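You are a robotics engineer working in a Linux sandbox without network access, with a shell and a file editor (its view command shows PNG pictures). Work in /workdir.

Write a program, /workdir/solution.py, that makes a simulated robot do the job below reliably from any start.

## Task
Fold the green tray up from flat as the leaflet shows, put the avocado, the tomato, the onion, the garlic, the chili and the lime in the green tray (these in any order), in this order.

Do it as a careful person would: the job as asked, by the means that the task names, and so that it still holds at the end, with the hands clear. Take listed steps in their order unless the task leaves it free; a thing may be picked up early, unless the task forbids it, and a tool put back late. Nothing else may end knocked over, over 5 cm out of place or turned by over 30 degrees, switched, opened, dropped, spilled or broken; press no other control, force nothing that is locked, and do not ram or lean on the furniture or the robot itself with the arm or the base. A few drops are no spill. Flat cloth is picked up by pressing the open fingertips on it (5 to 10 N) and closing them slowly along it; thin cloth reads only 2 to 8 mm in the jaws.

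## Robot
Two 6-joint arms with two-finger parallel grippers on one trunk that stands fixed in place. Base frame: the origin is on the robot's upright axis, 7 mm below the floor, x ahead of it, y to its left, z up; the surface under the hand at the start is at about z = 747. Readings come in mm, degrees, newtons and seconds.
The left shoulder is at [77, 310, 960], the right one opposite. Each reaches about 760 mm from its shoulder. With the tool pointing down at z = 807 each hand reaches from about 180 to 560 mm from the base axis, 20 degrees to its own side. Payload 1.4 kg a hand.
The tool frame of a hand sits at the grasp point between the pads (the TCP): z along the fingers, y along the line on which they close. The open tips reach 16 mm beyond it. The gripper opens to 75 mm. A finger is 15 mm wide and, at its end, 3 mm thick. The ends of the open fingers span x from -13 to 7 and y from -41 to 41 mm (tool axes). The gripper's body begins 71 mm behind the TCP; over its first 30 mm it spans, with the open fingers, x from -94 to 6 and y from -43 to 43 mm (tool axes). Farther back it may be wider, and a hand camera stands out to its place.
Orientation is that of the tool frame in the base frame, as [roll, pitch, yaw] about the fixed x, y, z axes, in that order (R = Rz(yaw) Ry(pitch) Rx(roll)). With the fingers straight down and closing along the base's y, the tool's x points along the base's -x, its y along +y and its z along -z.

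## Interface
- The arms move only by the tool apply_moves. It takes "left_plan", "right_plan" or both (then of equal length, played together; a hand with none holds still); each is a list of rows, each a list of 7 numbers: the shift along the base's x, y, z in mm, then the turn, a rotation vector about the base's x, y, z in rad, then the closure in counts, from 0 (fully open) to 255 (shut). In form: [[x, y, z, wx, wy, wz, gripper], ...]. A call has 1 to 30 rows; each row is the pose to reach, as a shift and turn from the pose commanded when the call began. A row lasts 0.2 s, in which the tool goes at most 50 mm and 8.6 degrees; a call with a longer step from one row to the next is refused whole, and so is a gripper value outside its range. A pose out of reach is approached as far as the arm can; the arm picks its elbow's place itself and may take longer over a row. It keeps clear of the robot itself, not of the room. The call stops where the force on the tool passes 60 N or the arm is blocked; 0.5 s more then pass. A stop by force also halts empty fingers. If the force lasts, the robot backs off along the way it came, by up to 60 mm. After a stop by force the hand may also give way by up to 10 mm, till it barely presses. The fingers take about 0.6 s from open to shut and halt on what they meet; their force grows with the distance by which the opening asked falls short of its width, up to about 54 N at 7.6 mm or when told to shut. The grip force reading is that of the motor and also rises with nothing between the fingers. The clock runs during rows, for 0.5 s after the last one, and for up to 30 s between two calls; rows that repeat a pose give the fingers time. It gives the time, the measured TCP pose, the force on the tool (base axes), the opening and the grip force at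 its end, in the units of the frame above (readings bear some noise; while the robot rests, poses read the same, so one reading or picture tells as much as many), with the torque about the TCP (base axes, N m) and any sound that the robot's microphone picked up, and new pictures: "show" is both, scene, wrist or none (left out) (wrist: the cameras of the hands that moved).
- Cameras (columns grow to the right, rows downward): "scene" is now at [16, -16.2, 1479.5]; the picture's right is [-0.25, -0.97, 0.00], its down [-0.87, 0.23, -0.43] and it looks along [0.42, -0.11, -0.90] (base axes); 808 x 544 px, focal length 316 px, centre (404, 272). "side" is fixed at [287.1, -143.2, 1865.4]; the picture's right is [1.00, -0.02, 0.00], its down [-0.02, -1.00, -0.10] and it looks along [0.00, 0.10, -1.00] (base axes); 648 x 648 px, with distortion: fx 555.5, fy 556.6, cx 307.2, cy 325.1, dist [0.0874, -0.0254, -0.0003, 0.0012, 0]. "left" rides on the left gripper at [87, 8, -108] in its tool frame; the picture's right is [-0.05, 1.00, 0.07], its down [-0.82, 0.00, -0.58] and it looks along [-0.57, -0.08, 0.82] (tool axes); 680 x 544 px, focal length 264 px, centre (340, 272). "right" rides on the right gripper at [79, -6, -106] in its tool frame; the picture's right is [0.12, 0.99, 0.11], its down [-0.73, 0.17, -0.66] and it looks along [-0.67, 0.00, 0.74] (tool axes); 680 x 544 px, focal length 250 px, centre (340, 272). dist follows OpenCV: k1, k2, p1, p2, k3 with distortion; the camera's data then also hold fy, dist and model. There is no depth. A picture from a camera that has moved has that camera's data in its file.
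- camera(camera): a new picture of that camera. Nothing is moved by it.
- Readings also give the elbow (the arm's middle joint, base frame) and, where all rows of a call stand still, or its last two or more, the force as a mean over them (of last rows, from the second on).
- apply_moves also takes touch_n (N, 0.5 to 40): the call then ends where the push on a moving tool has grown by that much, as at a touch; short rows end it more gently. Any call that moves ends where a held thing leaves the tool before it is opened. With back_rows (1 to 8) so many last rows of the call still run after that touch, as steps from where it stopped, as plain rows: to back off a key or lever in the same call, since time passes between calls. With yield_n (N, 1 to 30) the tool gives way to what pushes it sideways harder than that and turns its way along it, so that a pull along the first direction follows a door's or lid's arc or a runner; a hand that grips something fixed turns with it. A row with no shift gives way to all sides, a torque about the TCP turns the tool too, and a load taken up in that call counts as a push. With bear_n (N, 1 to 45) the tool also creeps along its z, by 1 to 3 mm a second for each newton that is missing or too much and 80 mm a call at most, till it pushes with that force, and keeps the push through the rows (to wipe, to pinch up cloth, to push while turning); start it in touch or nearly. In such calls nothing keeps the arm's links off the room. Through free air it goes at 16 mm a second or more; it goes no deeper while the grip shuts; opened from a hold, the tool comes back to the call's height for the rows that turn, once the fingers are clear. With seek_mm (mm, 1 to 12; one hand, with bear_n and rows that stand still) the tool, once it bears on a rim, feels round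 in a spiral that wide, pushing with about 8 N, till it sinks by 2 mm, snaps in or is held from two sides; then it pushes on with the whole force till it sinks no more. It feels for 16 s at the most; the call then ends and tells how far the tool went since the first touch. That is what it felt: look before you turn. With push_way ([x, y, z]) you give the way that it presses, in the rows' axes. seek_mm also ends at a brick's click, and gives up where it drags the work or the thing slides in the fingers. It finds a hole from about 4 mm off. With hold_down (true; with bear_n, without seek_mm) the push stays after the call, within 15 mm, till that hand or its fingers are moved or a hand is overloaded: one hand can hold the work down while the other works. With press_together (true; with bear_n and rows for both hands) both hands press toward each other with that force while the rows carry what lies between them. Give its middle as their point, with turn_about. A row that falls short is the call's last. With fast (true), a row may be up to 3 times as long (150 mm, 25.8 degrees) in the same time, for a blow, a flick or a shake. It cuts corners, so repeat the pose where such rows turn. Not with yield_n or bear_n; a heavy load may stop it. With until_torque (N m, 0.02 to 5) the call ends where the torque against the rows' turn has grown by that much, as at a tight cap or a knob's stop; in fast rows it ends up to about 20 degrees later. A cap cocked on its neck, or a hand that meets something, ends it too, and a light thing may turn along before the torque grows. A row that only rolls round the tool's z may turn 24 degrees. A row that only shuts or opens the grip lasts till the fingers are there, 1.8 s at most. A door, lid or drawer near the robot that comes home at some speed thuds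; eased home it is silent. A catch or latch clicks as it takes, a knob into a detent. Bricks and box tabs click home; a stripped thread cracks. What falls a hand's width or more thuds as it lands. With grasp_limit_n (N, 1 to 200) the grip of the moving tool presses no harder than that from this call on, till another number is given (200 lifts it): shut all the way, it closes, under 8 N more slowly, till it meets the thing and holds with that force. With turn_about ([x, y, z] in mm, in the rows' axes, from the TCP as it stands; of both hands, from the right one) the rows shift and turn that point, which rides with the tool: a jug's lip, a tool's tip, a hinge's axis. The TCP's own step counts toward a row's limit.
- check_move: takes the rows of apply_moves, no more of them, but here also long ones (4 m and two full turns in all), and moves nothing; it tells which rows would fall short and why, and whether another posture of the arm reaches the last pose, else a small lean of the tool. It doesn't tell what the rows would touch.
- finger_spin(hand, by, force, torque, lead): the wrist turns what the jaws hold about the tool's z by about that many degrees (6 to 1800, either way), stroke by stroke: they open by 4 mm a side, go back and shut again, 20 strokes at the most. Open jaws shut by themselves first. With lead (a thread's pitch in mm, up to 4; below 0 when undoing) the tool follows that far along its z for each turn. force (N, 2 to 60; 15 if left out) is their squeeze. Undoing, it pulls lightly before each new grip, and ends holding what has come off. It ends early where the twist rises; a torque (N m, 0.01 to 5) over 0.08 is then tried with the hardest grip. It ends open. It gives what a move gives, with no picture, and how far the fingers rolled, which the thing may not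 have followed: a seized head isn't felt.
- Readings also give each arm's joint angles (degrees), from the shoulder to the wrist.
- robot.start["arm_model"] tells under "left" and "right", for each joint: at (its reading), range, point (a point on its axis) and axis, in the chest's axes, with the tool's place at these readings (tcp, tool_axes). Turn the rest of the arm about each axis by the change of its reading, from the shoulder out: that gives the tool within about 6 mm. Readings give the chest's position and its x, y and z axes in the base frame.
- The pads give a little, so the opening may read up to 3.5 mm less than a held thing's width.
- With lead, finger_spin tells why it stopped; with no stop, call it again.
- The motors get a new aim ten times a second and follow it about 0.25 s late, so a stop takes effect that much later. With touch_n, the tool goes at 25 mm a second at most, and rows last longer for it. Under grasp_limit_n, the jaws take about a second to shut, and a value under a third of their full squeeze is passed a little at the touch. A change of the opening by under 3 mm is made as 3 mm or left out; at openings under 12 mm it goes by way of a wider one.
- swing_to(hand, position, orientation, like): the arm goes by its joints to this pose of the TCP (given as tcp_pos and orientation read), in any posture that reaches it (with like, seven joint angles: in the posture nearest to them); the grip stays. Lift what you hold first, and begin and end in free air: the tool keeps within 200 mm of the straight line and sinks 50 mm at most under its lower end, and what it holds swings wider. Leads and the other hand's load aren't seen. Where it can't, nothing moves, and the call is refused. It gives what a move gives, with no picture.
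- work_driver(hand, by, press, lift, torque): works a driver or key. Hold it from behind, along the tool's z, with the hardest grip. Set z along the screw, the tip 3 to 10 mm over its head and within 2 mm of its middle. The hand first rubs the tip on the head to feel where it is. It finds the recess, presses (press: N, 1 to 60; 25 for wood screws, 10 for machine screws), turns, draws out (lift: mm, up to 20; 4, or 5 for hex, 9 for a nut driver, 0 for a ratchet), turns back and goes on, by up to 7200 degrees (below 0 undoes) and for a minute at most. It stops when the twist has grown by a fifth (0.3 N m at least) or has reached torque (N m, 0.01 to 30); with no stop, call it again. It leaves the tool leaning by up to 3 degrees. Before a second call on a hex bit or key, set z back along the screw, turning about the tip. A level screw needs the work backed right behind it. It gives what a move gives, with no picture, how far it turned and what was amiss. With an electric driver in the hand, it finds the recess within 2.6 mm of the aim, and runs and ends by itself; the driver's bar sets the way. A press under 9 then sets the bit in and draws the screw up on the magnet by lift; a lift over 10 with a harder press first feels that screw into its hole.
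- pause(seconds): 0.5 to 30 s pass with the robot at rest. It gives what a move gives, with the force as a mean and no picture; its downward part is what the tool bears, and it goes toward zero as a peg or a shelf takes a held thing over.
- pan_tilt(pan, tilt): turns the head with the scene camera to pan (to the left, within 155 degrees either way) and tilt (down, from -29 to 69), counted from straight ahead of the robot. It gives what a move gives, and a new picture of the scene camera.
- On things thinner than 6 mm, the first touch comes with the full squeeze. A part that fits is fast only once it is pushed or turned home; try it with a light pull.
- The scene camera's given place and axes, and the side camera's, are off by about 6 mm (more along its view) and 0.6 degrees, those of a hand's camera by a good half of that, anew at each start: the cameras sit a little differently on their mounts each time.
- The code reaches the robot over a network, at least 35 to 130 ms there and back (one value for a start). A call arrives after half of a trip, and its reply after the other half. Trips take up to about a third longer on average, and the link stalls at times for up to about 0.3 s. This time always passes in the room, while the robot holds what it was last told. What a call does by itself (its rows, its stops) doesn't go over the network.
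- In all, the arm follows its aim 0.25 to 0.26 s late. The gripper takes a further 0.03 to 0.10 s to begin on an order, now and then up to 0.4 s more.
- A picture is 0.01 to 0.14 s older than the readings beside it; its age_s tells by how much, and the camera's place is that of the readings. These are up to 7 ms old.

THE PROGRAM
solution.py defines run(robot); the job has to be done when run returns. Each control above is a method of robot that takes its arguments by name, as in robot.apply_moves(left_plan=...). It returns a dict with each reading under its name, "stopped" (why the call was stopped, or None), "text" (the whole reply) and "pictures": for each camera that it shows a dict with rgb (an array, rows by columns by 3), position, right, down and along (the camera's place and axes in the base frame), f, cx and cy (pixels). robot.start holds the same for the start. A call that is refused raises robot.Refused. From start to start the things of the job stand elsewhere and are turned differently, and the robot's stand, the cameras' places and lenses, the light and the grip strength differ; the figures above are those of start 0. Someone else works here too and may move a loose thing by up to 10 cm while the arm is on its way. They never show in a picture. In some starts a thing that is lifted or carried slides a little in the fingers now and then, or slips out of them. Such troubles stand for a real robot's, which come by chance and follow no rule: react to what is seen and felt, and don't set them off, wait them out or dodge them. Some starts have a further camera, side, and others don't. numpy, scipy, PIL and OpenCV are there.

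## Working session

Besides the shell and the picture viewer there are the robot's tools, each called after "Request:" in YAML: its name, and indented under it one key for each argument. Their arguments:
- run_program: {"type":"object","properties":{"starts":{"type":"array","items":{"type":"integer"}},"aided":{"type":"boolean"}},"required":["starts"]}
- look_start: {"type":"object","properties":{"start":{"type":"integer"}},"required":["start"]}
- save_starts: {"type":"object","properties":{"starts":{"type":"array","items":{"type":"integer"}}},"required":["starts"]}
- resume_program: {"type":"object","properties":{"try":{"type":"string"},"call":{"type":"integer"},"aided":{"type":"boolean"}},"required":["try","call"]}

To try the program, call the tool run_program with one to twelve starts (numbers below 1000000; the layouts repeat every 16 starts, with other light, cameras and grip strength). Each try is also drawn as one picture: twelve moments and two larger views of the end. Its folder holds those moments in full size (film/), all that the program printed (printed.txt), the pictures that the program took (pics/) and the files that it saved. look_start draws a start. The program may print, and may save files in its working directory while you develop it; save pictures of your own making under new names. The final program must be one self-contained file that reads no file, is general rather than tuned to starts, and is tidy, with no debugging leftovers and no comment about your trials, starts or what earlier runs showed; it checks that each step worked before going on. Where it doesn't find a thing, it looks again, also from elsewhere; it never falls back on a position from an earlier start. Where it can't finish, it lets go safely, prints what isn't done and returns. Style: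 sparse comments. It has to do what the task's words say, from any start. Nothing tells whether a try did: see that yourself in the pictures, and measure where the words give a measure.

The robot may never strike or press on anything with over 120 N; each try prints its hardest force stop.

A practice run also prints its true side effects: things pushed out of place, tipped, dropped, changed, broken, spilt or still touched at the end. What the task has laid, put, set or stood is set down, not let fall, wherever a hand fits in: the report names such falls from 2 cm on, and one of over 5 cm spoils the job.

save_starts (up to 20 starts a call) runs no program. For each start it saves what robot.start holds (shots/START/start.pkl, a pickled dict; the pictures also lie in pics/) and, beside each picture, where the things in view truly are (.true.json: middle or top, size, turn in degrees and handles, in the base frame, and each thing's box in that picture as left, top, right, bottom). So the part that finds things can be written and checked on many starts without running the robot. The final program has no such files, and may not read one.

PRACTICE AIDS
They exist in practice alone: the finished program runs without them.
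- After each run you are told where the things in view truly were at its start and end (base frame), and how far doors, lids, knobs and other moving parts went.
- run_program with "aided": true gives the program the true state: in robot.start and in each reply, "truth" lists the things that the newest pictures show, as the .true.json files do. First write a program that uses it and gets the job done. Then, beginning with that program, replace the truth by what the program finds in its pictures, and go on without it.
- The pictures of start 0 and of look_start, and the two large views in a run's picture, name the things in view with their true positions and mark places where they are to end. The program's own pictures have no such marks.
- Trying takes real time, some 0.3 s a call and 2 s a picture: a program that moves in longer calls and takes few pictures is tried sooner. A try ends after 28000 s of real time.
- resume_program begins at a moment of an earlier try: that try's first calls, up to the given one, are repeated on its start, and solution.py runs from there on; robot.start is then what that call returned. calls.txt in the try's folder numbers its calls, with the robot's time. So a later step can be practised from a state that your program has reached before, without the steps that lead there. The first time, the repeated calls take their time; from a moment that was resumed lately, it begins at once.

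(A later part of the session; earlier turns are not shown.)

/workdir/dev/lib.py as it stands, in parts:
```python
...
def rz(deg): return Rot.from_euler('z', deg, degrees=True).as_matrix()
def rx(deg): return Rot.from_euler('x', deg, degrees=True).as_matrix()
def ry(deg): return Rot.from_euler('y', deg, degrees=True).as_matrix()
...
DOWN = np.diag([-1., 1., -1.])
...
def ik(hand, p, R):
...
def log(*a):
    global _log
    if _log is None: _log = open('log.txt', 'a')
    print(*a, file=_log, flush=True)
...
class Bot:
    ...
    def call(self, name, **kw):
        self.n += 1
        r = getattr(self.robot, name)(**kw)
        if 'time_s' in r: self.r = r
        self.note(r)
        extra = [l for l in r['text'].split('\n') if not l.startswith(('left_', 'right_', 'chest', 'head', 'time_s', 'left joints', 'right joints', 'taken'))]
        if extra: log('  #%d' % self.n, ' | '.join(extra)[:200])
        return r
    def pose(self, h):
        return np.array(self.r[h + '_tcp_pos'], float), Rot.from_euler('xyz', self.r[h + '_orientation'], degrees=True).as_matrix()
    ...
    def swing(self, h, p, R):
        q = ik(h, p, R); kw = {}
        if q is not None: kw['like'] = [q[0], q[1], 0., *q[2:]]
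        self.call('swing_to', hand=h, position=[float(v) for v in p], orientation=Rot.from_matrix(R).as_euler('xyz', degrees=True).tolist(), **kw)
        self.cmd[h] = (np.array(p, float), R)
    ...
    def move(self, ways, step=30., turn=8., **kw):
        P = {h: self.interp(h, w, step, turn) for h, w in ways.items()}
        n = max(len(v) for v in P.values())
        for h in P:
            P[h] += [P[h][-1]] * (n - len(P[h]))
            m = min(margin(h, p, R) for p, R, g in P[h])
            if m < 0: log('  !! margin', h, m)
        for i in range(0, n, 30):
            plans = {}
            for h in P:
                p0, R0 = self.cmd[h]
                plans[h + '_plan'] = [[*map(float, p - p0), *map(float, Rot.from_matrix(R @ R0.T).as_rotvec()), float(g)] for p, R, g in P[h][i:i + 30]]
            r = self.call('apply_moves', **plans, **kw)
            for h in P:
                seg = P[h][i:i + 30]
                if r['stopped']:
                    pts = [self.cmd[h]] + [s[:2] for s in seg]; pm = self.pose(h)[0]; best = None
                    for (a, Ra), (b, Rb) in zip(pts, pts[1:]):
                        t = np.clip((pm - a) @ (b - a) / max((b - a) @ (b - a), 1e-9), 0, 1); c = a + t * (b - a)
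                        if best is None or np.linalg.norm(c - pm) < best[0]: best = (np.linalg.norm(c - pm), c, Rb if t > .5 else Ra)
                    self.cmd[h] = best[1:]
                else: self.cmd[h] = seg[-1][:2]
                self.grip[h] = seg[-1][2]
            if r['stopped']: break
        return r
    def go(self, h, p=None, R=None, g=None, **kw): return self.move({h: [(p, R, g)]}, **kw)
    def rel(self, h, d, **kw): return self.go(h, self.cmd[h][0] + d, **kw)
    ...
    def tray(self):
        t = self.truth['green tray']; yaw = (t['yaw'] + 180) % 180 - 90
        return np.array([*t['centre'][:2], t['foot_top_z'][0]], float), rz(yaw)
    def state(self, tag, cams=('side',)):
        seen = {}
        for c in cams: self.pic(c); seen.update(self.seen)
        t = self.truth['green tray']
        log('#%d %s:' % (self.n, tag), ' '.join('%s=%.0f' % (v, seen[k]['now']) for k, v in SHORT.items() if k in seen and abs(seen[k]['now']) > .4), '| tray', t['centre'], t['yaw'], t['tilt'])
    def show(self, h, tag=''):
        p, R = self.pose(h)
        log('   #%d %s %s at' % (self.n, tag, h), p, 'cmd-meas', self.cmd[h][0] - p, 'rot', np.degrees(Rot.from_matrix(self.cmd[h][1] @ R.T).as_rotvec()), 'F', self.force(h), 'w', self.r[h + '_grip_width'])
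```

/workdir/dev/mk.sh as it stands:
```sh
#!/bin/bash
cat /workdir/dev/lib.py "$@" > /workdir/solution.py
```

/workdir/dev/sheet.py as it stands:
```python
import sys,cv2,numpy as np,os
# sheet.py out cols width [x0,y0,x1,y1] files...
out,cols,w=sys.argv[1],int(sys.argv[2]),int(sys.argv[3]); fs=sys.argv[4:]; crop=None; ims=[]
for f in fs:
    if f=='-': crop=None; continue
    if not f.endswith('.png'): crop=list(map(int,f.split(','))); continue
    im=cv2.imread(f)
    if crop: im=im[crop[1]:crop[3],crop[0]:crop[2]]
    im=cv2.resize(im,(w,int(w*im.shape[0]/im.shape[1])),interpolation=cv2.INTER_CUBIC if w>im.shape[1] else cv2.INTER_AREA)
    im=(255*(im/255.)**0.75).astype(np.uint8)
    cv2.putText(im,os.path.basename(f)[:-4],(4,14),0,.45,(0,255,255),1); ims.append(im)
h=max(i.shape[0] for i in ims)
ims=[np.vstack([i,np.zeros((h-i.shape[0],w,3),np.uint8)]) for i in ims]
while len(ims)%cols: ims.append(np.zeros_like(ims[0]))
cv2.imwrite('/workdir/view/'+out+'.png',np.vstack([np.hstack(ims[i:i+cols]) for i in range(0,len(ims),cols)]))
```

View /workdir/view/a.png

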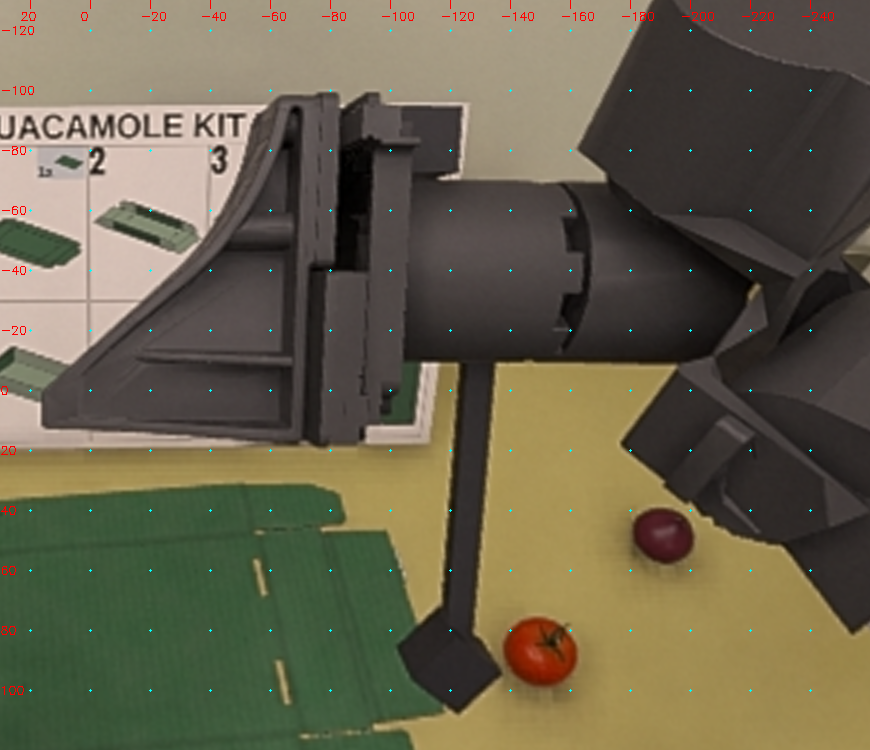

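```bash
cd /workdir/dev && cat > e2.py <<'EOF'
def run(robot):
    b=Bot(robot)
    b.call('pan_tilt',pan=0,tilt=62)
    c,T=b.tray()
    RL=T@rx(-25)@rz(-90)@DOWN
    b.swing('left',c+T@[0,90,150],RL)
    b.go('left',c+T@[0,90,30],RL,255)
    b.go('left',c+T@[0,90,0],step=3,touch_n=4); b.show('left')
    b.rel('left',[0,0,-6]); b.show('left')
    # right: outer finger on the front wall's edge
    R=T@ry(-25)@rz(90)@DOWN
    sy=np.sign(R[:,1]@T@[-1,0,0]); tip=np.array([0.5,37.5*sy,16])
    at=lambda q: c+T@np.array(q,float)-R@tip
    b.swing('right',at([-152,-60,150]),R)
    b.go('right',at([-152,-60,20]))
    b.go('right',at([-152,-60,-15]),step=3,touch_n=4); b.show('right')
    z0=(b.pose('right')[0]+R@tip)[2]-c[2]; log('z0',z0)
    b.state('down',['right'])
    b.go('right',at([-125,-60,z0]),step=2,touch_n=4); b.show('right')
    q=T.T@(b.pose('right')[0]+R@tip-c); log('touch',q)
    b.state('touch',['right'])
    for dx,dz in [(4,0),(6,5),(9,12),(20,25),(40,35),(55,40),(70,35)]:
        b.go('right',at(q+[dx,0,dz]),step=3); b.show('right'); b.state(str((dx,dz)),['right'])
    b.go('right',at(q+[10,0,40]),step=10); b.show('right'); b.state('released',['right'])
    b.call('pause',seconds=10); b.state('later',['right','side'])
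EOF
./mk.sh e2.py
```

```text
(no output)
```

Request:
run_program:
  starts: [0]
  aided: true

```text
start 0: the program ran to its end; ended at 48 s after 31 calls; force stops 0; side effects: kit tray is still touched; picture: runs/004_start0/film.png
truly, at the start (base frame, mm): green tray middle [370.0, -15.0, 748.0], turned -85.0 degrees; avocado middle [597.0, 242.0, 775.0], turned 74.0 degrees; green tray inside top [374.0, -14.0, 750.0], turned -85.0 degrees; tomato middle [350.0, -342.0, 767.0], turned -90.0 degrees; onion middle [455.0, -477.0, 772.0], turned -125.0 degrees; garlic middle [223.0, -307.0, 768.0], turned -151.0 degrees; chili middle [387.0, 342.0, 758.0], turned -102.0 degrees; lime middle [492.0, 311.0, 770.0], turned 25.0 degrees; green tray right front ear middle [272.0, -192.0, 748.0], turned to 0.0 degrees (shut 90.0, open 0.0); green tray right outer wall middle [383.0, -174.0, 748.0], turned to 0.0 degrees (shut 90.0, open 0.0); green tray right wall top middle [385.0, -204.0, 748.0], turned to 0.0 degrees (shut 90.0, open 0.0); green tray front wall middle [257.0, -24.0, 748.0], turned to 0.0 degrees (shut 90.0, open 0.0); green tray right inner wall middle [388.0, -233.0, 748.0], turned to 0.0 degrees (shut 90.0, open 0.0); green tray left inner wall middle [352.0, 204.0, 748.0], turned to 0.0 degrees (shut 90.0, open 0.0); green tray right back ear middle [495.0, -174.0, 748.0], turned to 0.0 degrees (shut 90.0, open 0.0); green tray left wall top middle [354.0, 175.0, 748.0], turned to 0.0 degrees (shut 90.0, open 0.0)
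truly, at the end (base frame, mm): green tray middle [370.0, -15.0, 748.0], turned -85.0 degrees; avocado middle [597.0, 242.0, 775.0], turned 74.0 degrees; green tray inside top [374.0, -14.0, 750.0], turned -85.0 degrees; tomato middle [350.0, -342.0, 767.0], turned -90.0 degrees; onion middle [455.0, -477.0, 772.0], turned -125.0 degrees; garlic middle [223.0, -307.0, 768.0], turned -151.0 degrees; chili middle [387.0, 342.0, 758.0], turned -102.0 degrees; lime middle [492.0, 311.0, 770.0], turned 25.0 degrees; green tray left outer wall middle [357.0, 145.0, 748.0], turned to 0.0 degrees (shut 90.0, open 0.0); green tray left wall top middle [354.0, 174.0, 748.0], turned to -0.0 degrees (shut 90.0, open 0.0); green tray left inner wall middle [352.0, 204.0, 748.0], turned to -0.0 degrees (shut 90.0, open 0.0); green tray left back ear middle [467.0, 163.0, 748.0], turned to 0.0 degrees (shut 90.0, open 0.0); green tray left front ear middle [244.0, 145.0, 748.0], turned to 0.0 degrees (shut 90.0, open 0.0); green tray back wall middle [482.0, -6.0, 748.0], turned to 0.0 degrees (shut 90.0, open 0.0); green tray front wall middle [257.0, -24.0, 748.0], turned to 0.0 degrees (shut 90.0, open 0.0); green tray right outer wall middle [383.0, -174.0, 748.0], turned to -0.0 degrees (shut 90.0, open 0.0)
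truly, parts that move: green tray right front ear turns from 90 (shut) to 0 (open) degrees: 0 at the start, 0 to 0 on the way, -0 at the end; green tray right outer wall turns from 90 (shut) to 0 (open) degrees: 0 at the start, 0 to 0 on the way, -0 at the end; green tray right wall top turns from 90 (shut) to 0 (open) degrees: 0 at the start, 0 to 0 on the way, 0 at the end; green tray front wall turns from 90 (shut) to 0 (open) degrees: 0 at the start, 0 to 0 on the way, 0 at the end; green tray right inner wall turns from 90 (shut) to 0 (open) degrees: 0 at the start, 0 to 0 on the way, 0 at the end; green tray left inner wall turns from 90 (shut) to 0 (open) degrees: 0 at the start, 0 to 0 on the way, -0 at the end; green tray right back ear turns from 90 (shut) to 0 (open) degrees: 0 at the start, 0 to 0 on the way, 0 at the end; green tray left wall top turns from 90 (shut) to 0 (open) degrees: 0 at the start, 0 to 0 on the way, -0 at the end
```

```bash
cd /workdir; cat > dev/last.sh <<'EOF'
#!/bin/bash
ls -d /workdir/runs/* | sort | tail -${1:-1}
EOF
chmod +x dev/last.sh; cat $(dev/last.sh)/log.txt
```

```text
  #4 stopped in row 4 (left hand): the force on the tool changed by as much as was asked; the commanded pose now lies on the row's line, as far along as the tool got
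   #4  left at [362.5  74.5 771.2] cmd-meas [-0.3  0.2  0. ] rot [-0.2 -0.  -0.2] F [-0.3  1.   2.7] w 0.0
   #5  left at [361.4  74.3 769.4] cmd-meas [ 0.8  0.4 -4.2] rot [ 0.1 -0.4 -0.1] F [-4.   2.3 11.9] w 0.0
  #7 right hand out of reach, approached as far as the arm can: row 4 (row 4: the arm would meet the robot's body; short by 13.0 mm and 0.0 degrees)
  #8 right hand out of reach, approached as far as the arm can: row 2 (row 2: the arm would meet the robot's body; short by 6.0 mm and 0.0 degrees)
   #8  right at [250.7 -85.3 836.8] cmd-meas [  0.2   0.2 -74.5] rot [-0.3 -0.1  0.2] F [ 0.  -0.5  1. ] w 75.0
z0 59.450890592137284
#9 down:  | tray [370.0, -15.0, 748.0] -85.0 0
   #11  right at [277.9 -82.4 909.5] cmd-meas [ -0.1  -0.4 -72.7] rot [-0.1  0.1  0.2] F [-1.2 -3.1 -0.5] w 75.0
touch [-124.8  -59.6  132.2]
#12 touch:  | tray [370.0, -15.0, 748.0] -85.0 0
   #13  right at [282.9 -82.1 982.8] cmd-meas [ -1.    0.  -73.3] rot [-0.2  0.2  0.3] F [-0.3  0.8 -0.5] w 75.0
#14 (4, 0):  | tray [370.0, -15.0, 748.0] -85.0 0
   #15  right at [284.5 -82.3 988.1] cmd-meas [ -0.6   0.4 -73.6] rot [-0.2  0.2  0.3] F [-0.7 -1.4 -0.7] w 75.0
#16 (6, 5):  | tray [370.0, -15.0, 748.0] -85.0 0
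   #17  right at [287.5 -81.7 995.2] cmd-meas [ -0.6   0.1 -73.7] rot [-0.2  0.2  0.3] F [-0.7 -2.5 -0.9] w 75.0
#18 (9, 12):  | tray [370.0, -15.0, 748.0] -85.0 0
   #19  right at [ 298.7  -80.8 1008.4] cmd-meas [ -0.9   0.1 -73.9] rot [-0.2  0.2  0.3] F [-1.4 -2.  -1.4] w 75.0
#20 (20, 25):  | tray [370.0, -15.0, 748.0] -85.0 0
   #21  right at [ 317.9  -79.6 1018.6] cmd-meas [ -0.2   0.7 -74.1] rot [-0.2  0.1  0.3] F [0.5 1.7 1.4] w 75.0
#22 (40, 35):  | tray [370.0, -15.0, 748.0] -85.0 0
   #23  right at [ 332.5  -77.2 1023.2] cmd-meas [  0.2  -0.4 -73.7] rot [-0.2  0.2  0.3] F [-0.6 -2.4 -1.6] w 75.0
#24 (55, 40):  | tray [370.0, -15.0, 748.0] -85.0 0
   #25  right at [ 347.1  -77.  1018.8] cmd-meas [  0.5   0.7 -74.3] rot [0.  0.  0.3] F [-1.2 -0.8 -0.6] w 75.0
#26 (70, 35):  | tray [370.0, -15.0, 748.0] -85.0 0
   #27  right at [ 288.5  -80.7 1022.9] cmd-meas [ -0.6  -0.8 -73.4] rot [-0.3 -0.1 -0.1] F [0.3 0.9 0.4] w 75.0
#28 released:  | tray [370.0, -15.0, 748.0] -85.0 0
#31 later:  | tray [370.0, -15.0, 748.0] -85.0 0
```

```bash
cd /workdir/dev && python3 - <<'EOF'
s=open('lib.py').read()
s=s.replace("""                else: self.cmd[h] = seg[-1][:2]
""","""                elif h + ' hand out of reach' in r['text']: self.cmd[h] = self.pose(h)
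                else: self.cmd[h] = seg[-1][:2]
""")
s=s.replace("' | '.join(extra)[:200])","' | '.join(extra).replace('the force on the tool changed by as much as was asked; the commanded pose now lies on the row\\'s line, as far along as the tool got','touch').replace('out of reach, approached as far as the arm can','OOR')[:200])")
open('lib.py','w').write(s)
s=open('e2.py').read()
s=s.replace("R=T@ry(-25)@rz(90)@DOWN","R=T@ry(-5)@rz(-90)@DOWN")
s=s.replace("R=T@ry(-5)@rz(-90)@DOWN","R=T@ry(-5)@rz(90)@DOWN")
open('e2.py','w').write(s)
EOF
./mk.sh e2.py
```

```text
(no output)
```

Request:
run_program:
  starts: [15]
  aided: true

```text
start 15: the program ran to its end; ended at 38 s after 30 calls; force stops 0; side effects: kit tray is still touched; picture: runs/005_start15/film.png
truly, at the start (base frame, mm): green tray middle [415.0, 62.0, 745.0], turned -89.0 degrees; avocado middle [569.0, 375.0, 771.0], turned -21.0 degrees; green tray inside top [419.0, 62.0, 747.0], turned -89.0 degrees; tomato middle [578.0, -247.0, 766.0], turned -123.0 degrees; onion middle [697.0, -250.0, 773.0], turned 178.0 degrees; garlic middle [438.0, -262.0, 765.0], turned 50.0 degrees; chili middle [428.0, 408.0, 754.0], turned 21.0 degrees; lime middle [435.0, 533.0, 767.0], turned 8.0 degrees; green tray right inner wall middle [418.0, -157.0, 745.0], turned to 0.0 degrees (shut 90.0, open 0.0); green tray left front ear middle [301.0, 230.0, 745.0], turned to 0.0 degrees (shut 90.0, open 0.0); green tray left inner wall middle [412.0, 282.0, 745.0], turned to 0.0 degrees (shut 90.0, open 0.0); green tray right front ear middle [306.0, -108.0, 745.0], turned to 0.0 degrees (shut 90.0, open 0.0); green tray right wall top middle [418.0, -128.0, 745.0], turned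 to 0.0 degrees (shut 90.0, open 0.0); green tray left wall top middle [413.0, 252.0, 745.0], turned to 0.0 degrees (shut 90.0, open 0.0); green tray right outer wall middle [417.0, -98.0, 745.0], turned to 0.0 degrees (shut 90.0, open 0.0); green tray left outer wall middle [413.0, 222.0, 745.0], turned to 0.0 degrees (shut 90.0, open 0.0)
truly, at the end (base frame, mm): green tray middle [415.0, 62.0, 745.0], turned -89.0 degrees; avocado middle [569.0, 375.0, 771.0], turned -21.0 degrees; green tray inside top [419.0, 62.0, 747.0], turned -89.0 degrees; tomato middle [578.0, -247.0, 766.0], turned -123.0 degrees; onion middle [697.0, -250.0, 773.0], turned 178.0 degrees; garlic middle [438.0, -262.0, 765.0], turned 50.0 degrees; chili middle [428.0, 408.0, 754.0], turned 21.0 degrees; lime middle [435.0, 533.0, 767.0], turned 8.0 degrees; green tray left outer wall middle [413.0, 222.0, 745.0], turned to 0.0 degrees (shut 90.0, open 0.0); green tray front wall middle [302.0, 61.0, 745.0], turned to -0.0 degrees (shut 90.0, open 0.0); green tray left wall top middle [413.0, 252.0, 745.0], turned to -0.0 degrees (shut 90.0, open 0.0); green tray right front ear middle [306.0, -108.0, 745.0], turned to 0.0 degrees (shut 90.0, open 0.0); green tray left inner wall middle [412.0, 282.0, 745.0], turned to -0.0 degrees (shut 90.0, open 0.0); green tray left front ear middle [301.0, 230.0, 745.0], turned to 0.0 degrees (shut 90.0, open 0.0); green tray left back ear middle [525.0, 233.0, 745.0], turned to 0.0 degrees (shut 90.0, open 0.0); green tray back wall middle [528.0, 64.0, 745.0], turned to -0.0 degrees (shut 90.0, open 0.0)
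truly, parts that move: green tray right inner wall turns from 90 (shut) to 0 (open) degrees: 0 at the start, 0 to 0 on the way, 0 at the end; green tray left front ear turns from 90 (shut) to 0 (open) degrees: 0 at the start, 0 to 0 on the way, 0 at the end; green tray left inner wall turns from 90 (shut) to 0 (open) degrees: 0 at the start, 0 to 0 on the way, -0 at the end; green tray right front ear turns from 90 (shut) to 0 (open) degrees: 0 at the start, 0 to 0 on the way, 0 at the end; green tray right wall top turns from 90 (shut) to 0 (open) degrees: 0 at the start, 0 to 0 on the way, 0 at the end; green tray left wall top turns from 90 (shut) to 0 (open) degrees: 0 at the start, 0 to 0 on the way, -0 at the end; green tray right outer wall turns from 90 (shut) to 0 (open) degrees: 0 at the start, 0 to 0 on the way, 0 at the end; green tray left outer wall turns from 90 (shut) to 0 (open) degrees: 0 at the start, 0 to 0 on the way, 0 at the end
```

```bash
cd /workdir; cat $(dev/last.sh)/log.txt
```

```text
  #4 stopped in row 6 (left hand): touch
   #4  left at [414.  151.2 763.9] cmd-meas [-0.6  0.8  0. ] rot [ 0.  -0.2 -0. ] F [-0.3  0.1  1.9] w 0.0
   #5  left at [413.4 151.1 762.2] cmd-meas [ 0.   0.9 -4.3] rot [ 0.1 -0.3 -0.1] F [-3.7  1.2 12. ] w 0.0
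  #8 stopped in row 8 (right hand): touch
   #8  right at [299.7   0.6 766. ] cmd-meas [ 0.3 -0.1  0. ] rot [-0.2 -0.   0.1] F [0.3 0.4 1. ] w 75.0
z0 2.7925444774948573
#9 down:  | tray [415.0, 62.0, 745.0] -89.0 0
  #10 stopped in row 3 (right hand): touch
   #10  right at [302.3   0.9 766.2] cmd-meas [ 0.  -0.4 -0.2] rot [-0.3 -0.1  0.2] F [-0.3 -0.3 -0.5] w 75.0
touch [-149.7  -59.6    3. ]
#11 touch:  | tray [415.0, 62.0, 745.0] -89.0 0
   #12  right at [303.8   0.3 766.1] cmd-meas [2.5 0.7 0.1] rot [-0.2 -0.6  0.3] F [-3.5 -1.5  0.8] w 75.0
#13 (4, 0):  | tray [415.0, 62.0, 745.0] -89.0 0
   #14  right at [307.    1.2 770.2] cmd-meas [ 1.3 -0.2  1. ] rot [-0.5 -0.4  0.2] F [ 0.2  0.  -0.3] w 75.0
#15 (6, 5):  | tray [415.0, 62.0, 745.0] -89.0 0
   #16  right at [311.5   1.5 777.8] cmd-meas [-0.2 -0.4  0.4] rot [-0.2 -0.2  0.1] F [-2.9 -2.9  1.1] w 75.0
#17 (9, 12):  | tray [415.0, 62.0, 745.0] -89.0 0
   #18  right at [322.    1.8 789.7] cmd-meas [ 0.3 -0.6  1.5] rot [ 0.  -0.1  0.2] F [-0.8  0.  -0.9] w 75.0
#19 (20, 25):  | tray [415.0, 62.0, 745.0] -89.0 0
   #20  right at [341.1   0.2 801.3] cmd-meas [ 1.2  1.4 -0.1] rot [ 0.2 -0.2  0.1] F [-3.1 -2.5  0. ] w 75.0
#21 (40, 35):  | tray [415.0, 62.0, 745.0] -89.0 0
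   #22  right at [357.4   2.1 806.8] cmd-meas [-0.1 -0.2 -0.6] rot [-0.1  0.2  0.2] F [-1.9 -2.2  0.4] w 75.0
#23 (55, 40):  | tray [415.0, 62.0, 745.0] -89.0 0
   #24  right at [372.2   1.4 801.7] cmd-meas [ 0.1  0.7 -0.5] rot [0.2 0.1 0.2] F [-2.1 -1.9  0.6] w 75.0
#25 (70, 35):  | tray [415.0, 62.0, 745.0] -89.0 0
   #26  right at [313.3   1.1 805.3] cmd-meas [-1.  -0.   0.9] rot [ 0.1 -0.3 -0.1] F [ 2.   2.  -0.2] w 75.0
#27 released:  | tray [415.0, 62.0, 745.0] -89.0 0
#30 later:  | tray [415.0, 62.0, 745.0] -89.0 0
```

```bash
cd /workdir/dev && cat > e3.py <<'EOF'
def run(robot):
    b=Bot(robot)
    b.state('start')
    c,T=b.tray()
    R=T@ry(-5)@rz(90)@DOWN
    sy=np.sign(R[:,1]@T@[-1,0,0]); tip=np.array([0.5,37.5*sy,16])
    at=lambda q: c+T@np.array(q,float)-R@tip
    q=T.T@(b.pose('right')[0]+R@tip-c); log(q)
    for dx,dz in [(0,1.5),(8,1.),(14,1.),(20,1.),(22,7),(25,14),(35,27),(55,37),(70,42),(85,37)]:
        b.go('right',at(q+[dx,0,dz]),step=3); b.show('right'); b.state(str((dx,dz)),['right'])
    b.go('right',at(q+[20,0,40]),step=10); b.show('right'); b.state('released',['right'])
    b.call('pause',seconds=10); b.state('later',['right','side'])
EOF
./mk.sh e3.py
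```

```text
(no output)
```

Request:
resume_program:
  try: "005_start15"
  call: 8
  aided: true

```text
start 15: the program ran to its end; ended at 41 s after 26 calls; force stops 0; side effects: kit tray is still touched; picture: runs/006_start15/film.png
truly, at the start (base frame, mm): green tray middle [415.0, 62.0, 745.0], turned -89.0 degrees; avocado middle [569.0, 375.0, 771.0], turned -21.0 degrees; green tray inside top [419.0, 62.0, 747.0], turned -89.0 degrees; tomato middle [578.0, -247.0, 766.0], turned -123.0 degrees; onion middle [697.0, -250.0, 773.0], turned 178.0 degrees; garlic middle [438.0, -262.0, 765.0], turned 50.0 degrees; chili middle [428.0, 408.0, 754.0], turned 21.0 degrees; lime middle [435.0, 533.0, 767.0], turned 8.0 degrees; green tray right inner wall middle [418.0, -157.0, 745.0], turned to 0.0 degrees (shut 90.0, open 0.0); green tray left front ear middle [301.0, 230.0, 745.0], turned to 0.0 degrees (shut 90.0, open 0.0); green tray left inner wall middle [412.0, 282.0, 745.0], turned to 0.0 degrees (shut 90.0, open 0.0); green tray right front ear middle [306.0, -108.0, 745.0], turned to 0.0 degrees (shut 90.0, open 0.0); green tray right wall top middle [418.0, -128.0, 745.0], turned to 0.0 degrees (shut 90.0, open 0.0); green tray left wall top middle [413.0, 252.0, 745.0], turned to 0.0 degrees (shut 90.0, open 0.0); green tray right outer wall middle [417.0, -98.0, 745.0], turned to 0.0 degrees (shut 90.0, open 0.0); green tray left outer wall middle [413.0, 222.0, 745.0], turned to 0.0 degrees (shut 90.0, open 0.0)
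truly, at the end (base frame, mm): green tray middle [421.0, 63.0, 745.0], turned -88.0 degrees; avocado middle [569.0, 375.0, 771.0], turned -21.0 degrees; green tray inside top [425.0, 63.0, 747.0], turned -88.0 degrees; tomato middle [578.0, -247.0, 766.0], turned -123.0 degrees; onion middle [697.0, -250.0, 773.0], turned 178.0 degrees; garlic middle [438.0, -262.0, 765.0], turned 50.0 degrees; chili middle [428.0, 408.0, 754.0], turned 21.0 degrees; lime middle [435.0, 533.0, 767.0], turned 8.0 degrees; green tray left outer wall middle [415.0, 223.0, 745.0], turned to 0.0 degrees (shut 90.0, open 0.0); green tray front wall middle [308.0, 59.0, 745.0], turned to 0.0 degrees (shut 90.0, open 0.0); green tray left wall top middle [414.0, 253.0, 745.0], turned to -0.0 degrees (shut 90.0, open 0.0); green tray right front ear middle [316.0, -110.0, 745.0], turned to 0.0 degrees (shut 90.0, open 0.0); green tray left inner wall middle [413.0, 282.0, 745.0], turned to -0.0 degrees (shut 90.0, open 0.0); green tray left front ear middle [303.0, 228.0, 745.0], turned to 0.0 degrees (shut 90.0, open 0.0); green tray left back ear middle [527.0, 236.0, 745.0], turned to 0.0 degrees (shut 90.0, open 0.0); green tray back wall middle [534.0, 67.0, 745.0], turned to 0.0 degrees (shut 90.0, open 0.0)
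truly, parts that move: green tray right inner wall turns from 90 (shut) to 0 (open) degrees: 0 at the start, 0 to 0 on the way, 0 at the end; green tray left front ear turns from 90 (shut) to 0 (open) degrees: 0 at the start, 0 to 0 on the way, 0 at the end; green tray left inner wall turns from 90 (shut) to 0 (open) degrees: 0 at the start, 0 to 0 on the way, -0 at the end; green tray right front ear turns from 90 (shut) to 0 (open) degrees: 0 at the start, 0 to 0 on the way, 0 at the end; green tray right wall top turns from 90 (shut) to 0 (open) degrees: 0 at the start, 0 to 0 on the way, 0 at the end; green tray left wall top turns from 90 (shut) to 0 (open) degrees: 0 at the start, 0 to 0 on the way, -0 at the end; green tray right outer wall turns from 90 (shut) to 0 (open) degrees: 0 at the start, 0 to 0 on the way, 0 at the end; green tray left outer wall turns from 90 (shut) to 0 (open) degrees: 0 at the start, 0 to 0 on the way, 0 at the end
```

```bash
cd /workdir; cat $(dev/last.sh)/log.txt; cd $(dev/last.sh)/pics; python3 /workdir/dev/sheet.py a 4 340 $(ls 0*_right.png | tail -11 | head -8)
```

```text
#1 start:  | tray [415.0, 62.0, 745.0] -89.0 0
[-152.2  -60.     2.8]
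   #2  right at [299.7   0.6 766.3] cmd-meas [ 0.1 -0.1  1.2] rot [0. 0. 0.] F [-0.1  0.4 -0.7] w 75.0
#3 (0, 1.5):  | tray [415.0, 62.0, 745.0] -89.0 0
   #4  right at [307.1   1.1 767.3] cmd-meas [ 0.7 -0.5 -0.3] rot [-0.1  0.1  0.1] F [-1.4 -1.8  0.3] w 75.0
#5 (8, 1.0):  | tray [415.0, 62.0, 745.0] -89.0 0
   #6  right at [312.8   1.1 767.3] cmd-meas [ 1.  -0.4 -0.3] rot [ 0.  -0.1  0.1] F [-1.3 -0.7  0.8] w 75.0
#7 (14, 1.0):  | tray [415.0, 62.0, 745.0] -89.0 0
   #8  right at [317.7  -0.5 767.3] cmd-meas [ 2.1  1.3 -0.3] rot [ 0.1 -0.5  0.2] F [-1.8 -1.9  1.6] w 75.0
#9 (20, 1.0):  | tray [419.0, 63.0, 745.0] -88.0 0
   #10  right at [321.5   0.3 771.2] cmd-meas [0.3 0.6 1.8] rot [-0.1 -0.3  0.1] F [ 0.1  1.  -0.7] w 75.0
#11 (22, 7):  | tray [421.0, 63.0, 745.0] -88.0 0
   #12  right at [323.1   0.6 778. ] cmd-meas [1.7 0.3 2. ] rot [-0.1 -0.3 -0. ] F [-0.6 -0.1 -1.4] w 75.0
#13 (25, 14):  | tray [421.0, 63.0, 745.0] -88.0 0
   #14  right at [333.4   1.5 792.1] cmd-meas [ 1.4 -0.4  0.9] rot [-0.2 -0.2  0.1] F [ 0.   1.1 -1.2] w 75.0
#15 (35, 27):  | tray [421.0, 63.0, 745.0] -88.0 0
   #16  right at [354.    1.6 802.9] cmd-meas [ 0.8 -0.1  0.1] rot [-0.2 -0.   0.1] F [-1.5 -1.  -0.3] w 75.0
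#17 (55, 37):  | tray [421.0, 63.0, 745.0] -88.0 0
   #18  right at [370.    3.  808.7] cmd-meas [-0.2 -1.3 -0.7] rot [-0.2  0.1  0.1] F [-1.4 -1.5 -0.5] w 75.0
#19 (70, 42):  | tray [421.0, 63.0, 745.0] -88.0 0
   #20  right at [384.9   3.1 803.7] cmd-meas [-0.1 -1.1 -0.7] rot [-0.1  0.2  0. ] F [-2.2 -2.4  0.9] w 75.0
#21 (85, 37):  | tray [421.0, 63.0, 745.0] -88.0 0
   #22  right at [319.4   1.4 806. ] cmd-meas [ 0.4 -0.6  0. ] rot [ 0.1 -0.3 -0.2] F [ 2.1  3.  -1.4] w 75.0
#23 released:  | tray [421.0, 63.0, 745.0] -88.0 0
#26 later:  | tray [421.0, 63.0, 745.0] -88.0 0
```

View /workdir/view/a.png

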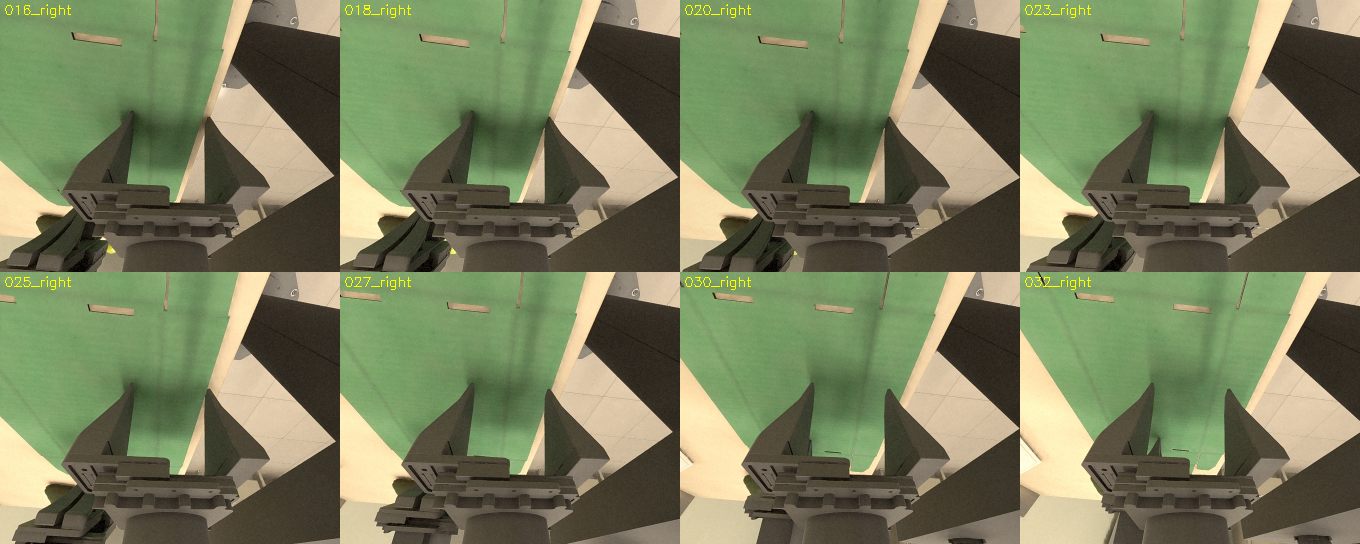

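```bash
cd /workdir/dev && cat > e4.py <<'EOF'
def run(robot):
    b=Bot(robot)
    b.call('pan_tilt',pan=0,tilt=62)
    c,T=b.tray()
    RL=T@rx(-30)@rz(-90)@DOWN
    b.swing('left',c+T@[30,10,150],RL)
    b.go('left',c+T@[30,10,30],RL,0)
    b.go('left',c+T@[30,10,0],step=3,touch_n=4); b.show('left')
    b.rel('left',[0,0,-12]); b.show('left')
    R=T@ry(-12)@rx(25)@rz(90)@DOWN
    sy=np.sign(R[:,1]@T@[-1,0,0]); tip=np.array([5,37.5*sy,16])
    at=lambda q: c+T@np.array(q,float)-R@tip
    b.swing('right',at([-152,-150,150]),R)
    b.go('right',at([-152,-5,20]))
    b.go('right',at([-152,-5,-15]),step=3,touch_n=4); b.show('right')
    q=T.T@(b.pose('right')[0]+R@tip-c); log(q)
    for dx,dz in [(0,1.),(14,.5),(22,.5),(23,5),(24,9),(27,16),(37,27),(55,37),(70,42),(85,37)]:
        b.go('right',at(q+[dx,0,dz]),step=3); b.show('right'); b.state(str((dx,dz)),['right'])
    b.go('right',at(q+[20,0,40]),step=10); b.show('right'); b.state('released',['right'])
    b.call('pause',seconds=10); b.state('later',['right','scene'])
EOF
./mk.sh e4.py
```

```text
(no output)
```

Request:
run_program:
  starts: [15]
  aided: true

```text
start 15: the program ran to its end; ended at 40 s after 33 calls; force stops 0; side effects: the hand isn't clear of kit tray; picture: runs/007_start15/film.png
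truly, at the start (base frame, mm): green tray middle [415.0, 62.0, 745.0], turned -89.0 degrees; avocado middle [569.0, 375.0, 771.0], turned -21.0 degrees; green tray inside top [419.0, 62.0, 747.0], turned -89.0 degrees; tomato middle [578.0, -247.0, 766.0], turned -123.0 degrees; onion middle [697.0, -250.0, 773.0], turned 178.0 degrees; garlic middle [438.0, -262.0, 765.0], turned 50.0 degrees; chili middle [428.0, 408.0, 754.0], turned 21.0 degrees; lime middle [435.0, 533.0, 767.0], turned 8.0 degrees; green tray right inner wall middle [418.0, -157.0, 745.0], turned to 0.0 degrees (shut 90.0, open 0.0); green tray left front ear middle [301.0, 230.0, 745.0], turned to 0.0 degrees (shut 90.0, open 0.0); green tray left inner wall middle [412.0, 282.0, 745.0], turned to 0.0 degrees (shut 90.0, open 0.0); green tray right front ear middle [306.0, -108.0, 745.0], turned to 0.0 degrees (shut 90.0, open 0.0); green tray right wall top middle [418.0, -128.0, 745.0], turned to 0.0 degrees (shut 90.0, open 0.0); green tray left wall top middle [413.0, 252.0, 745.0], turned to 0.0 degrees (shut 90.0, open 0.0); green tray right outer wall middle [417.0, -98.0, 745.0], turned to 0.0 degrees (shut 90.0, open 0.0); green tray left outer wall middle [413.0, 222.0, 745.0], turned to 0.0 degrees (shut 90.0, open 0.0)
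truly, at the end (base frame, mm): green tray middle [417.0, 62.0, 745.0], turned -89.0 degrees; avocado middle [569.0, 375.0, 771.0], turned -21.0 degrees; green tray inside top [421.0, 62.0, 747.0], turned -89.0 degrees; tomato middle [578.0, -247.0, 766.0], turned -123.0 degrees; onion middle [697.0, -250.0, 773.0], turned 178.0 degrees; garlic middle [438.0, -262.0, 765.0], turned 50.0 degrees; chili middle [428.0, 408.0, 754.0], turned 21.0 degrees; lime middle [435.0, 533.0, 767.0], turned 8.0 degrees; green tray front wall middle [304.0, 60.0, 745.0], turned to 0.1 degrees (shut 90.0, open 0.0); green tray back wall middle [530.0, 64.0, 745.0], turned to 0.1 degrees (shut 90.0, open 0.0); green tray left outer wall middle [415.0, 222.0, 745.0], turned to 0.0 degrees (shut 90.0, open 0.0); green tray right front ear middle [308.0, -109.0, 745.0], turned to -0.0 degrees (shut 90.0, open 0.0); green tray right outer wall middle [419.0, -98.0, 745.0], turned to 0.1 degrees (shut 90.0, open 0.0); green tray left back ear middle [526.0, 233.0, 745.0], turned to 0.1 degrees (shut 90.0, open 0.0); green tray left wall top middle [414.0, 252.0, 745.0], turned to 0.0 degrees (shut 90.0, open 0.0); green tray left front ear middle [303.0, 230.0, 745.0], turned to -0.0 degrees (shut 90.0, open 0.0)
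truly, parts that move: green tray right inner wall turns from 90 (shut) to 0 (open) degrees: 0 at the start, 0 to 0 on the way, 0 at the end; green tray left front ear turns from 90 (shut) to 0 (open) degrees: 0 at the start, 0 to 0 on the way, -0 at the end; green tray left inner wall turns from 90 (shut) to 0 (open) degrees: 0 at the start, 0 to 0 on the way, 0 at the end; green tray right front ear turns from 90 (shut) to 0 (open) degrees: 0 at the start, 0 to 0 on the way, -0 at the end; green tray right wall top turns from 90 (shut) to 0 (open) degrees: 0 at the start, 0 to 0 on the way, -0 at the end; green tray left wall top turns from 90 (shut) to 0 (open) degrees: 0 at the start, 0 to 0 on the way, 0 at the end; green tray right outer wall turns from 90 (shut) to 0 (open) degrees: 0 at the start, 0 to 0.1 on the way, 0.1 at the end; green tray left outer wall turns from 90 (shut) to 0 (open) degrees: 0 at the start, 0 to 0 on the way, 0 at the end
```

```bash
cd /workdir; cat $(dev/last.sh)/log.txt
```

```text
  #4 stopped in row 5 (left hand): touch
   #4  left at [444.5  71.4 764.7] cmd-meas [0.3 1.1 0. ] rot [-0.2 -0.3 -0.1] F [-0.4  0.3  0.7] w 75.0
   #5  left at [443.4  70.6 761.8] cmd-meas [ 1.4  1.9 -9.1] rot [ 0.6 -0.7  0. ] F [-4.1  4.3 21.5] w 75.0
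  #8 stopped in row 11 (right hand): touch
   #8  right at [295.7  53.3 762.4] cmd-meas [ 0.7 -0.6  0. ] rot [-0.1 -0.1 -0. ] F [-0.3 -1.2  2.9] w 75.0
[-152.7   -4.4   -5.6]
   #9  right at [295.7  53.5 762.9] cmd-meas [ 0.  -0.2  0.5] rot [-0.2 -0.   0. ] F [ 0.8 -0.5  0.2] w 75.0
#10 (0, 1.0):  | tray [415.0, 62.0, 745.0] -89.0 0
   #11  right at [300.6  52.6 762.8] cmd-meas [9.1 0.9 0.1] rot [ 0.1 -1.9  0.1] F [-6.2 -2.7  6.7] w 75.0
#12 (14, 0.5):  | tray [415.0, 62.0, 745.0] -89.0 0
   #13  right at [302.3  52.3 763. ] cmd-meas [15.4  1.4 -0.1] rot [ 0.1 -3.6 -0.1] F [-10.6  -3.3  12.1] w 75.0
#14 (22, 0.5):  | tray [416.0, 62.0, 745.0] -89.0 0
   #15  right at [302.8  52.3 764.6] cmd-meas [15.9  1.4  2.8] rot [-0.1 -3.9 -0.3] F [-8.8 -1.4  0.7] w 75.0
#16 (23, 5):  | tray [416.0, 62.0, 745.0] -89.0 0
   #17  right at [303.1  52.1 765.9] cmd-meas [16.6  1.6  5.5] rot [-0.1 -4.3 -0.4] F [-5.6  2.  -3.2] w 75.0
#18 (24, 9):  | tray [416.0, 62.0, 745.0] -89.0 0
   #19  right at [303.7  50.3 770. ] cmd-meas [19.   3.5  8.4] rot [ 0.4 -4.7 -0.6] F [-3.9  1.9 -3.7] w 75.0
#20 (27, 16):  | tray [416.0, 62.0, 745.0] -89.0 0
   #21  right at [330.5  54.6 788.3] cmd-meas [ 2.2 -0.7  1.1] rot [-0.3 -0.4 -0. ] F [-1.5 -1.5 -0.4] w 75.0
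#22 (37, 27):  | tray [417.0, 62.0, 745.0] -89.0 0
   #23  right at [335.7  49.2 793.8] cmd-meas [15.   5.1  5.6] rot [ 0.9 -3.6  0. ] F [-4.8 -1.  -1. ] w 74.7
#24 (55, 37):  | tray [417.0, 62.0, 745.0] -89.0 0
  #25 right hand OOR: row 6 (row 6: the arm would meet the other arm; short by 5.0 mm and 0.0 degrees)
   #25  right at [340.3  47.3 795.5] cmd-meas [0. 0. 0.] rot [0. 0. 0.] F [-6.8 -1.6 -1.3] w 74.4
#26 (70, 42):  | tray [417.0, 62.0, 745.0] -89.0 0
  #27 right hand OOR: row 2 (row 2: the arm would meet the other arm; short by 5.0 mm and 0.0 degrees)
   #27  right at [340.3  47.3 795.5] cmd-meas [0. 0. 0.] rot [0. 0. 0.] F [-7.3 -2.  -1.6] w 74.4
#28 (85, 37):  | tray [417.0, 62.0, 745.0] -89.0 0
   #29  right at [332.6  56.3 806.7] cmd-meas [-16.9  -2.7  -4.3] rot [-0.7  3.7  0. ] F [ 0.3  1.6 -0.3] w 75.0
#30 released:  | tray [417.0, 62.0, 745.0] -89.0 0
#33 later:  | tray [417.0, 62.0, 745.0] -89.0 0
```

```bash
cd $(/workdir/dev/last.sh)/pics; python3 /workdir/dev/sheet.py a 3 450 190,150,520,370 $(ls 0*_right.png | tail -12 | head -7 | sed 4d) 
```

```text
(no output)
```

View /workdir/view/a.png

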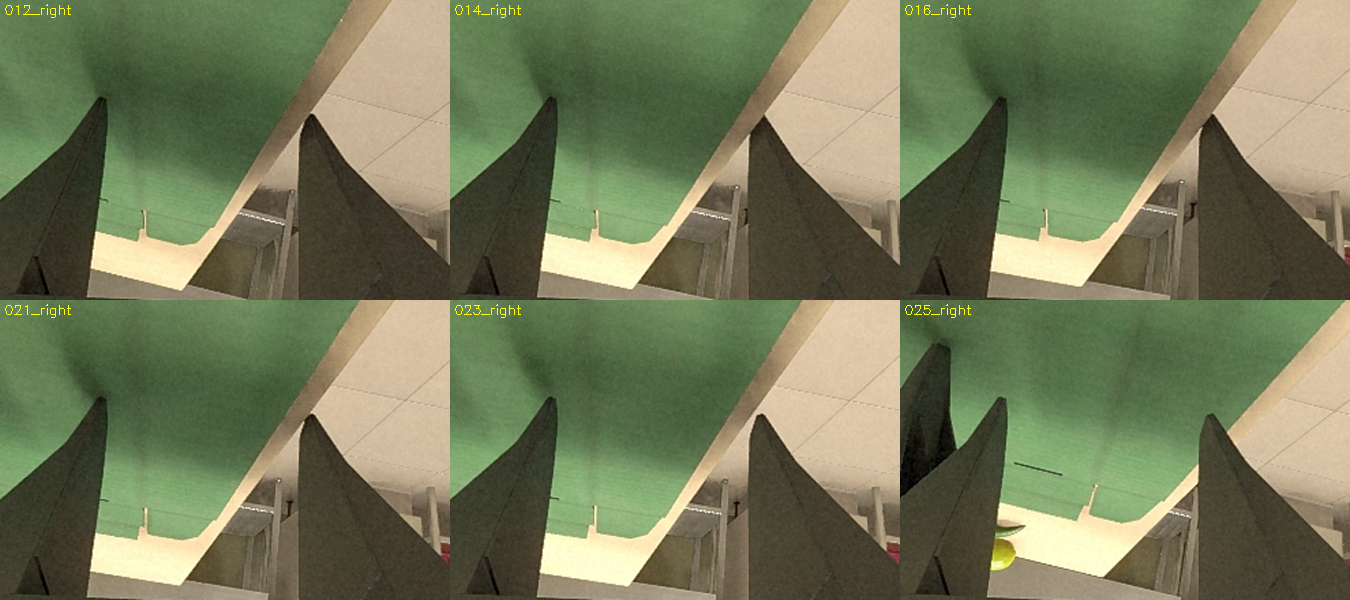

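```bash
cd /workdir/dev && cat > e5.py <<'EOF'
def run(robot):
    b=Bot(robot)
    b.call('pan_tilt',pan=0,tilt=62)
    c,T=b.tray()
    RL=T@rx(-30)@rz(-90)@DOWN
    b.swing('left',c+T@[-40,-20,150],RL)
    b.go('left',c+T@[-40,-20,30],RL,0)
    b.go('left',c+T@[-40,-20,0],step=3,touch_n=4)
    b.rel('left',[0,0,-12]); b.show('left')
    for name,R,g,tip in [('pad',T@ry(12)@rx(15)@rz(90)@DOWN,0,[5,-37.5,16]),('outer',T@ry(30)@rx(15)@rz(90)@DOWN,255,[5,3,16]),('pad35',T@ry(35)@rx(5)@rz(90)@DOWN,0,[5,-37.5,16])]:
        log(name); tip=np.array(tip); c,T=b.tray()
        at=lambda q: c+T@np.array(q,float)-R@tip
        log(ik('right',at([152,-30,0]),R))
        b.swing('right',at([140,-100,80]),R)
        b.go('right',at([152,-30,15]),g=g)
        b.go('right',at([152,-30,-15]),step=3,touch_n=4)
        q=T.T@(b.pose('right')[0]+R@tip-c); log(q)
        for dx,dz in [(0,1.),(14,.5),(26,.5),(27,6),(28,12)]:
            b.go('right',at(q+[-dx,0,dz]),step=3); b.show('right')
            if dx>20: b.state(str((dx,dz)),['right'])
        if b.truth['back wall']['now']>3: break
        b.go('right',at(q+[0,0,20]),step=10)
    else: return
    for dx,dz in [(32,20),(42,30),(60,37),(75,42)]:
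        b.go('right',at(q+[-dx,0,dz]),step=3); b.show('right'); b.state(str((dx,dz)),['right'])
    b.go('right',at(q+[-10,0,40]),step=10); b.show('right'); b.state('released',['right'])
    b.call('pause',seconds=10); b.state('later',['right','scene'])
EOF
./mk.sh e5.py
```

```text
(no output)
```

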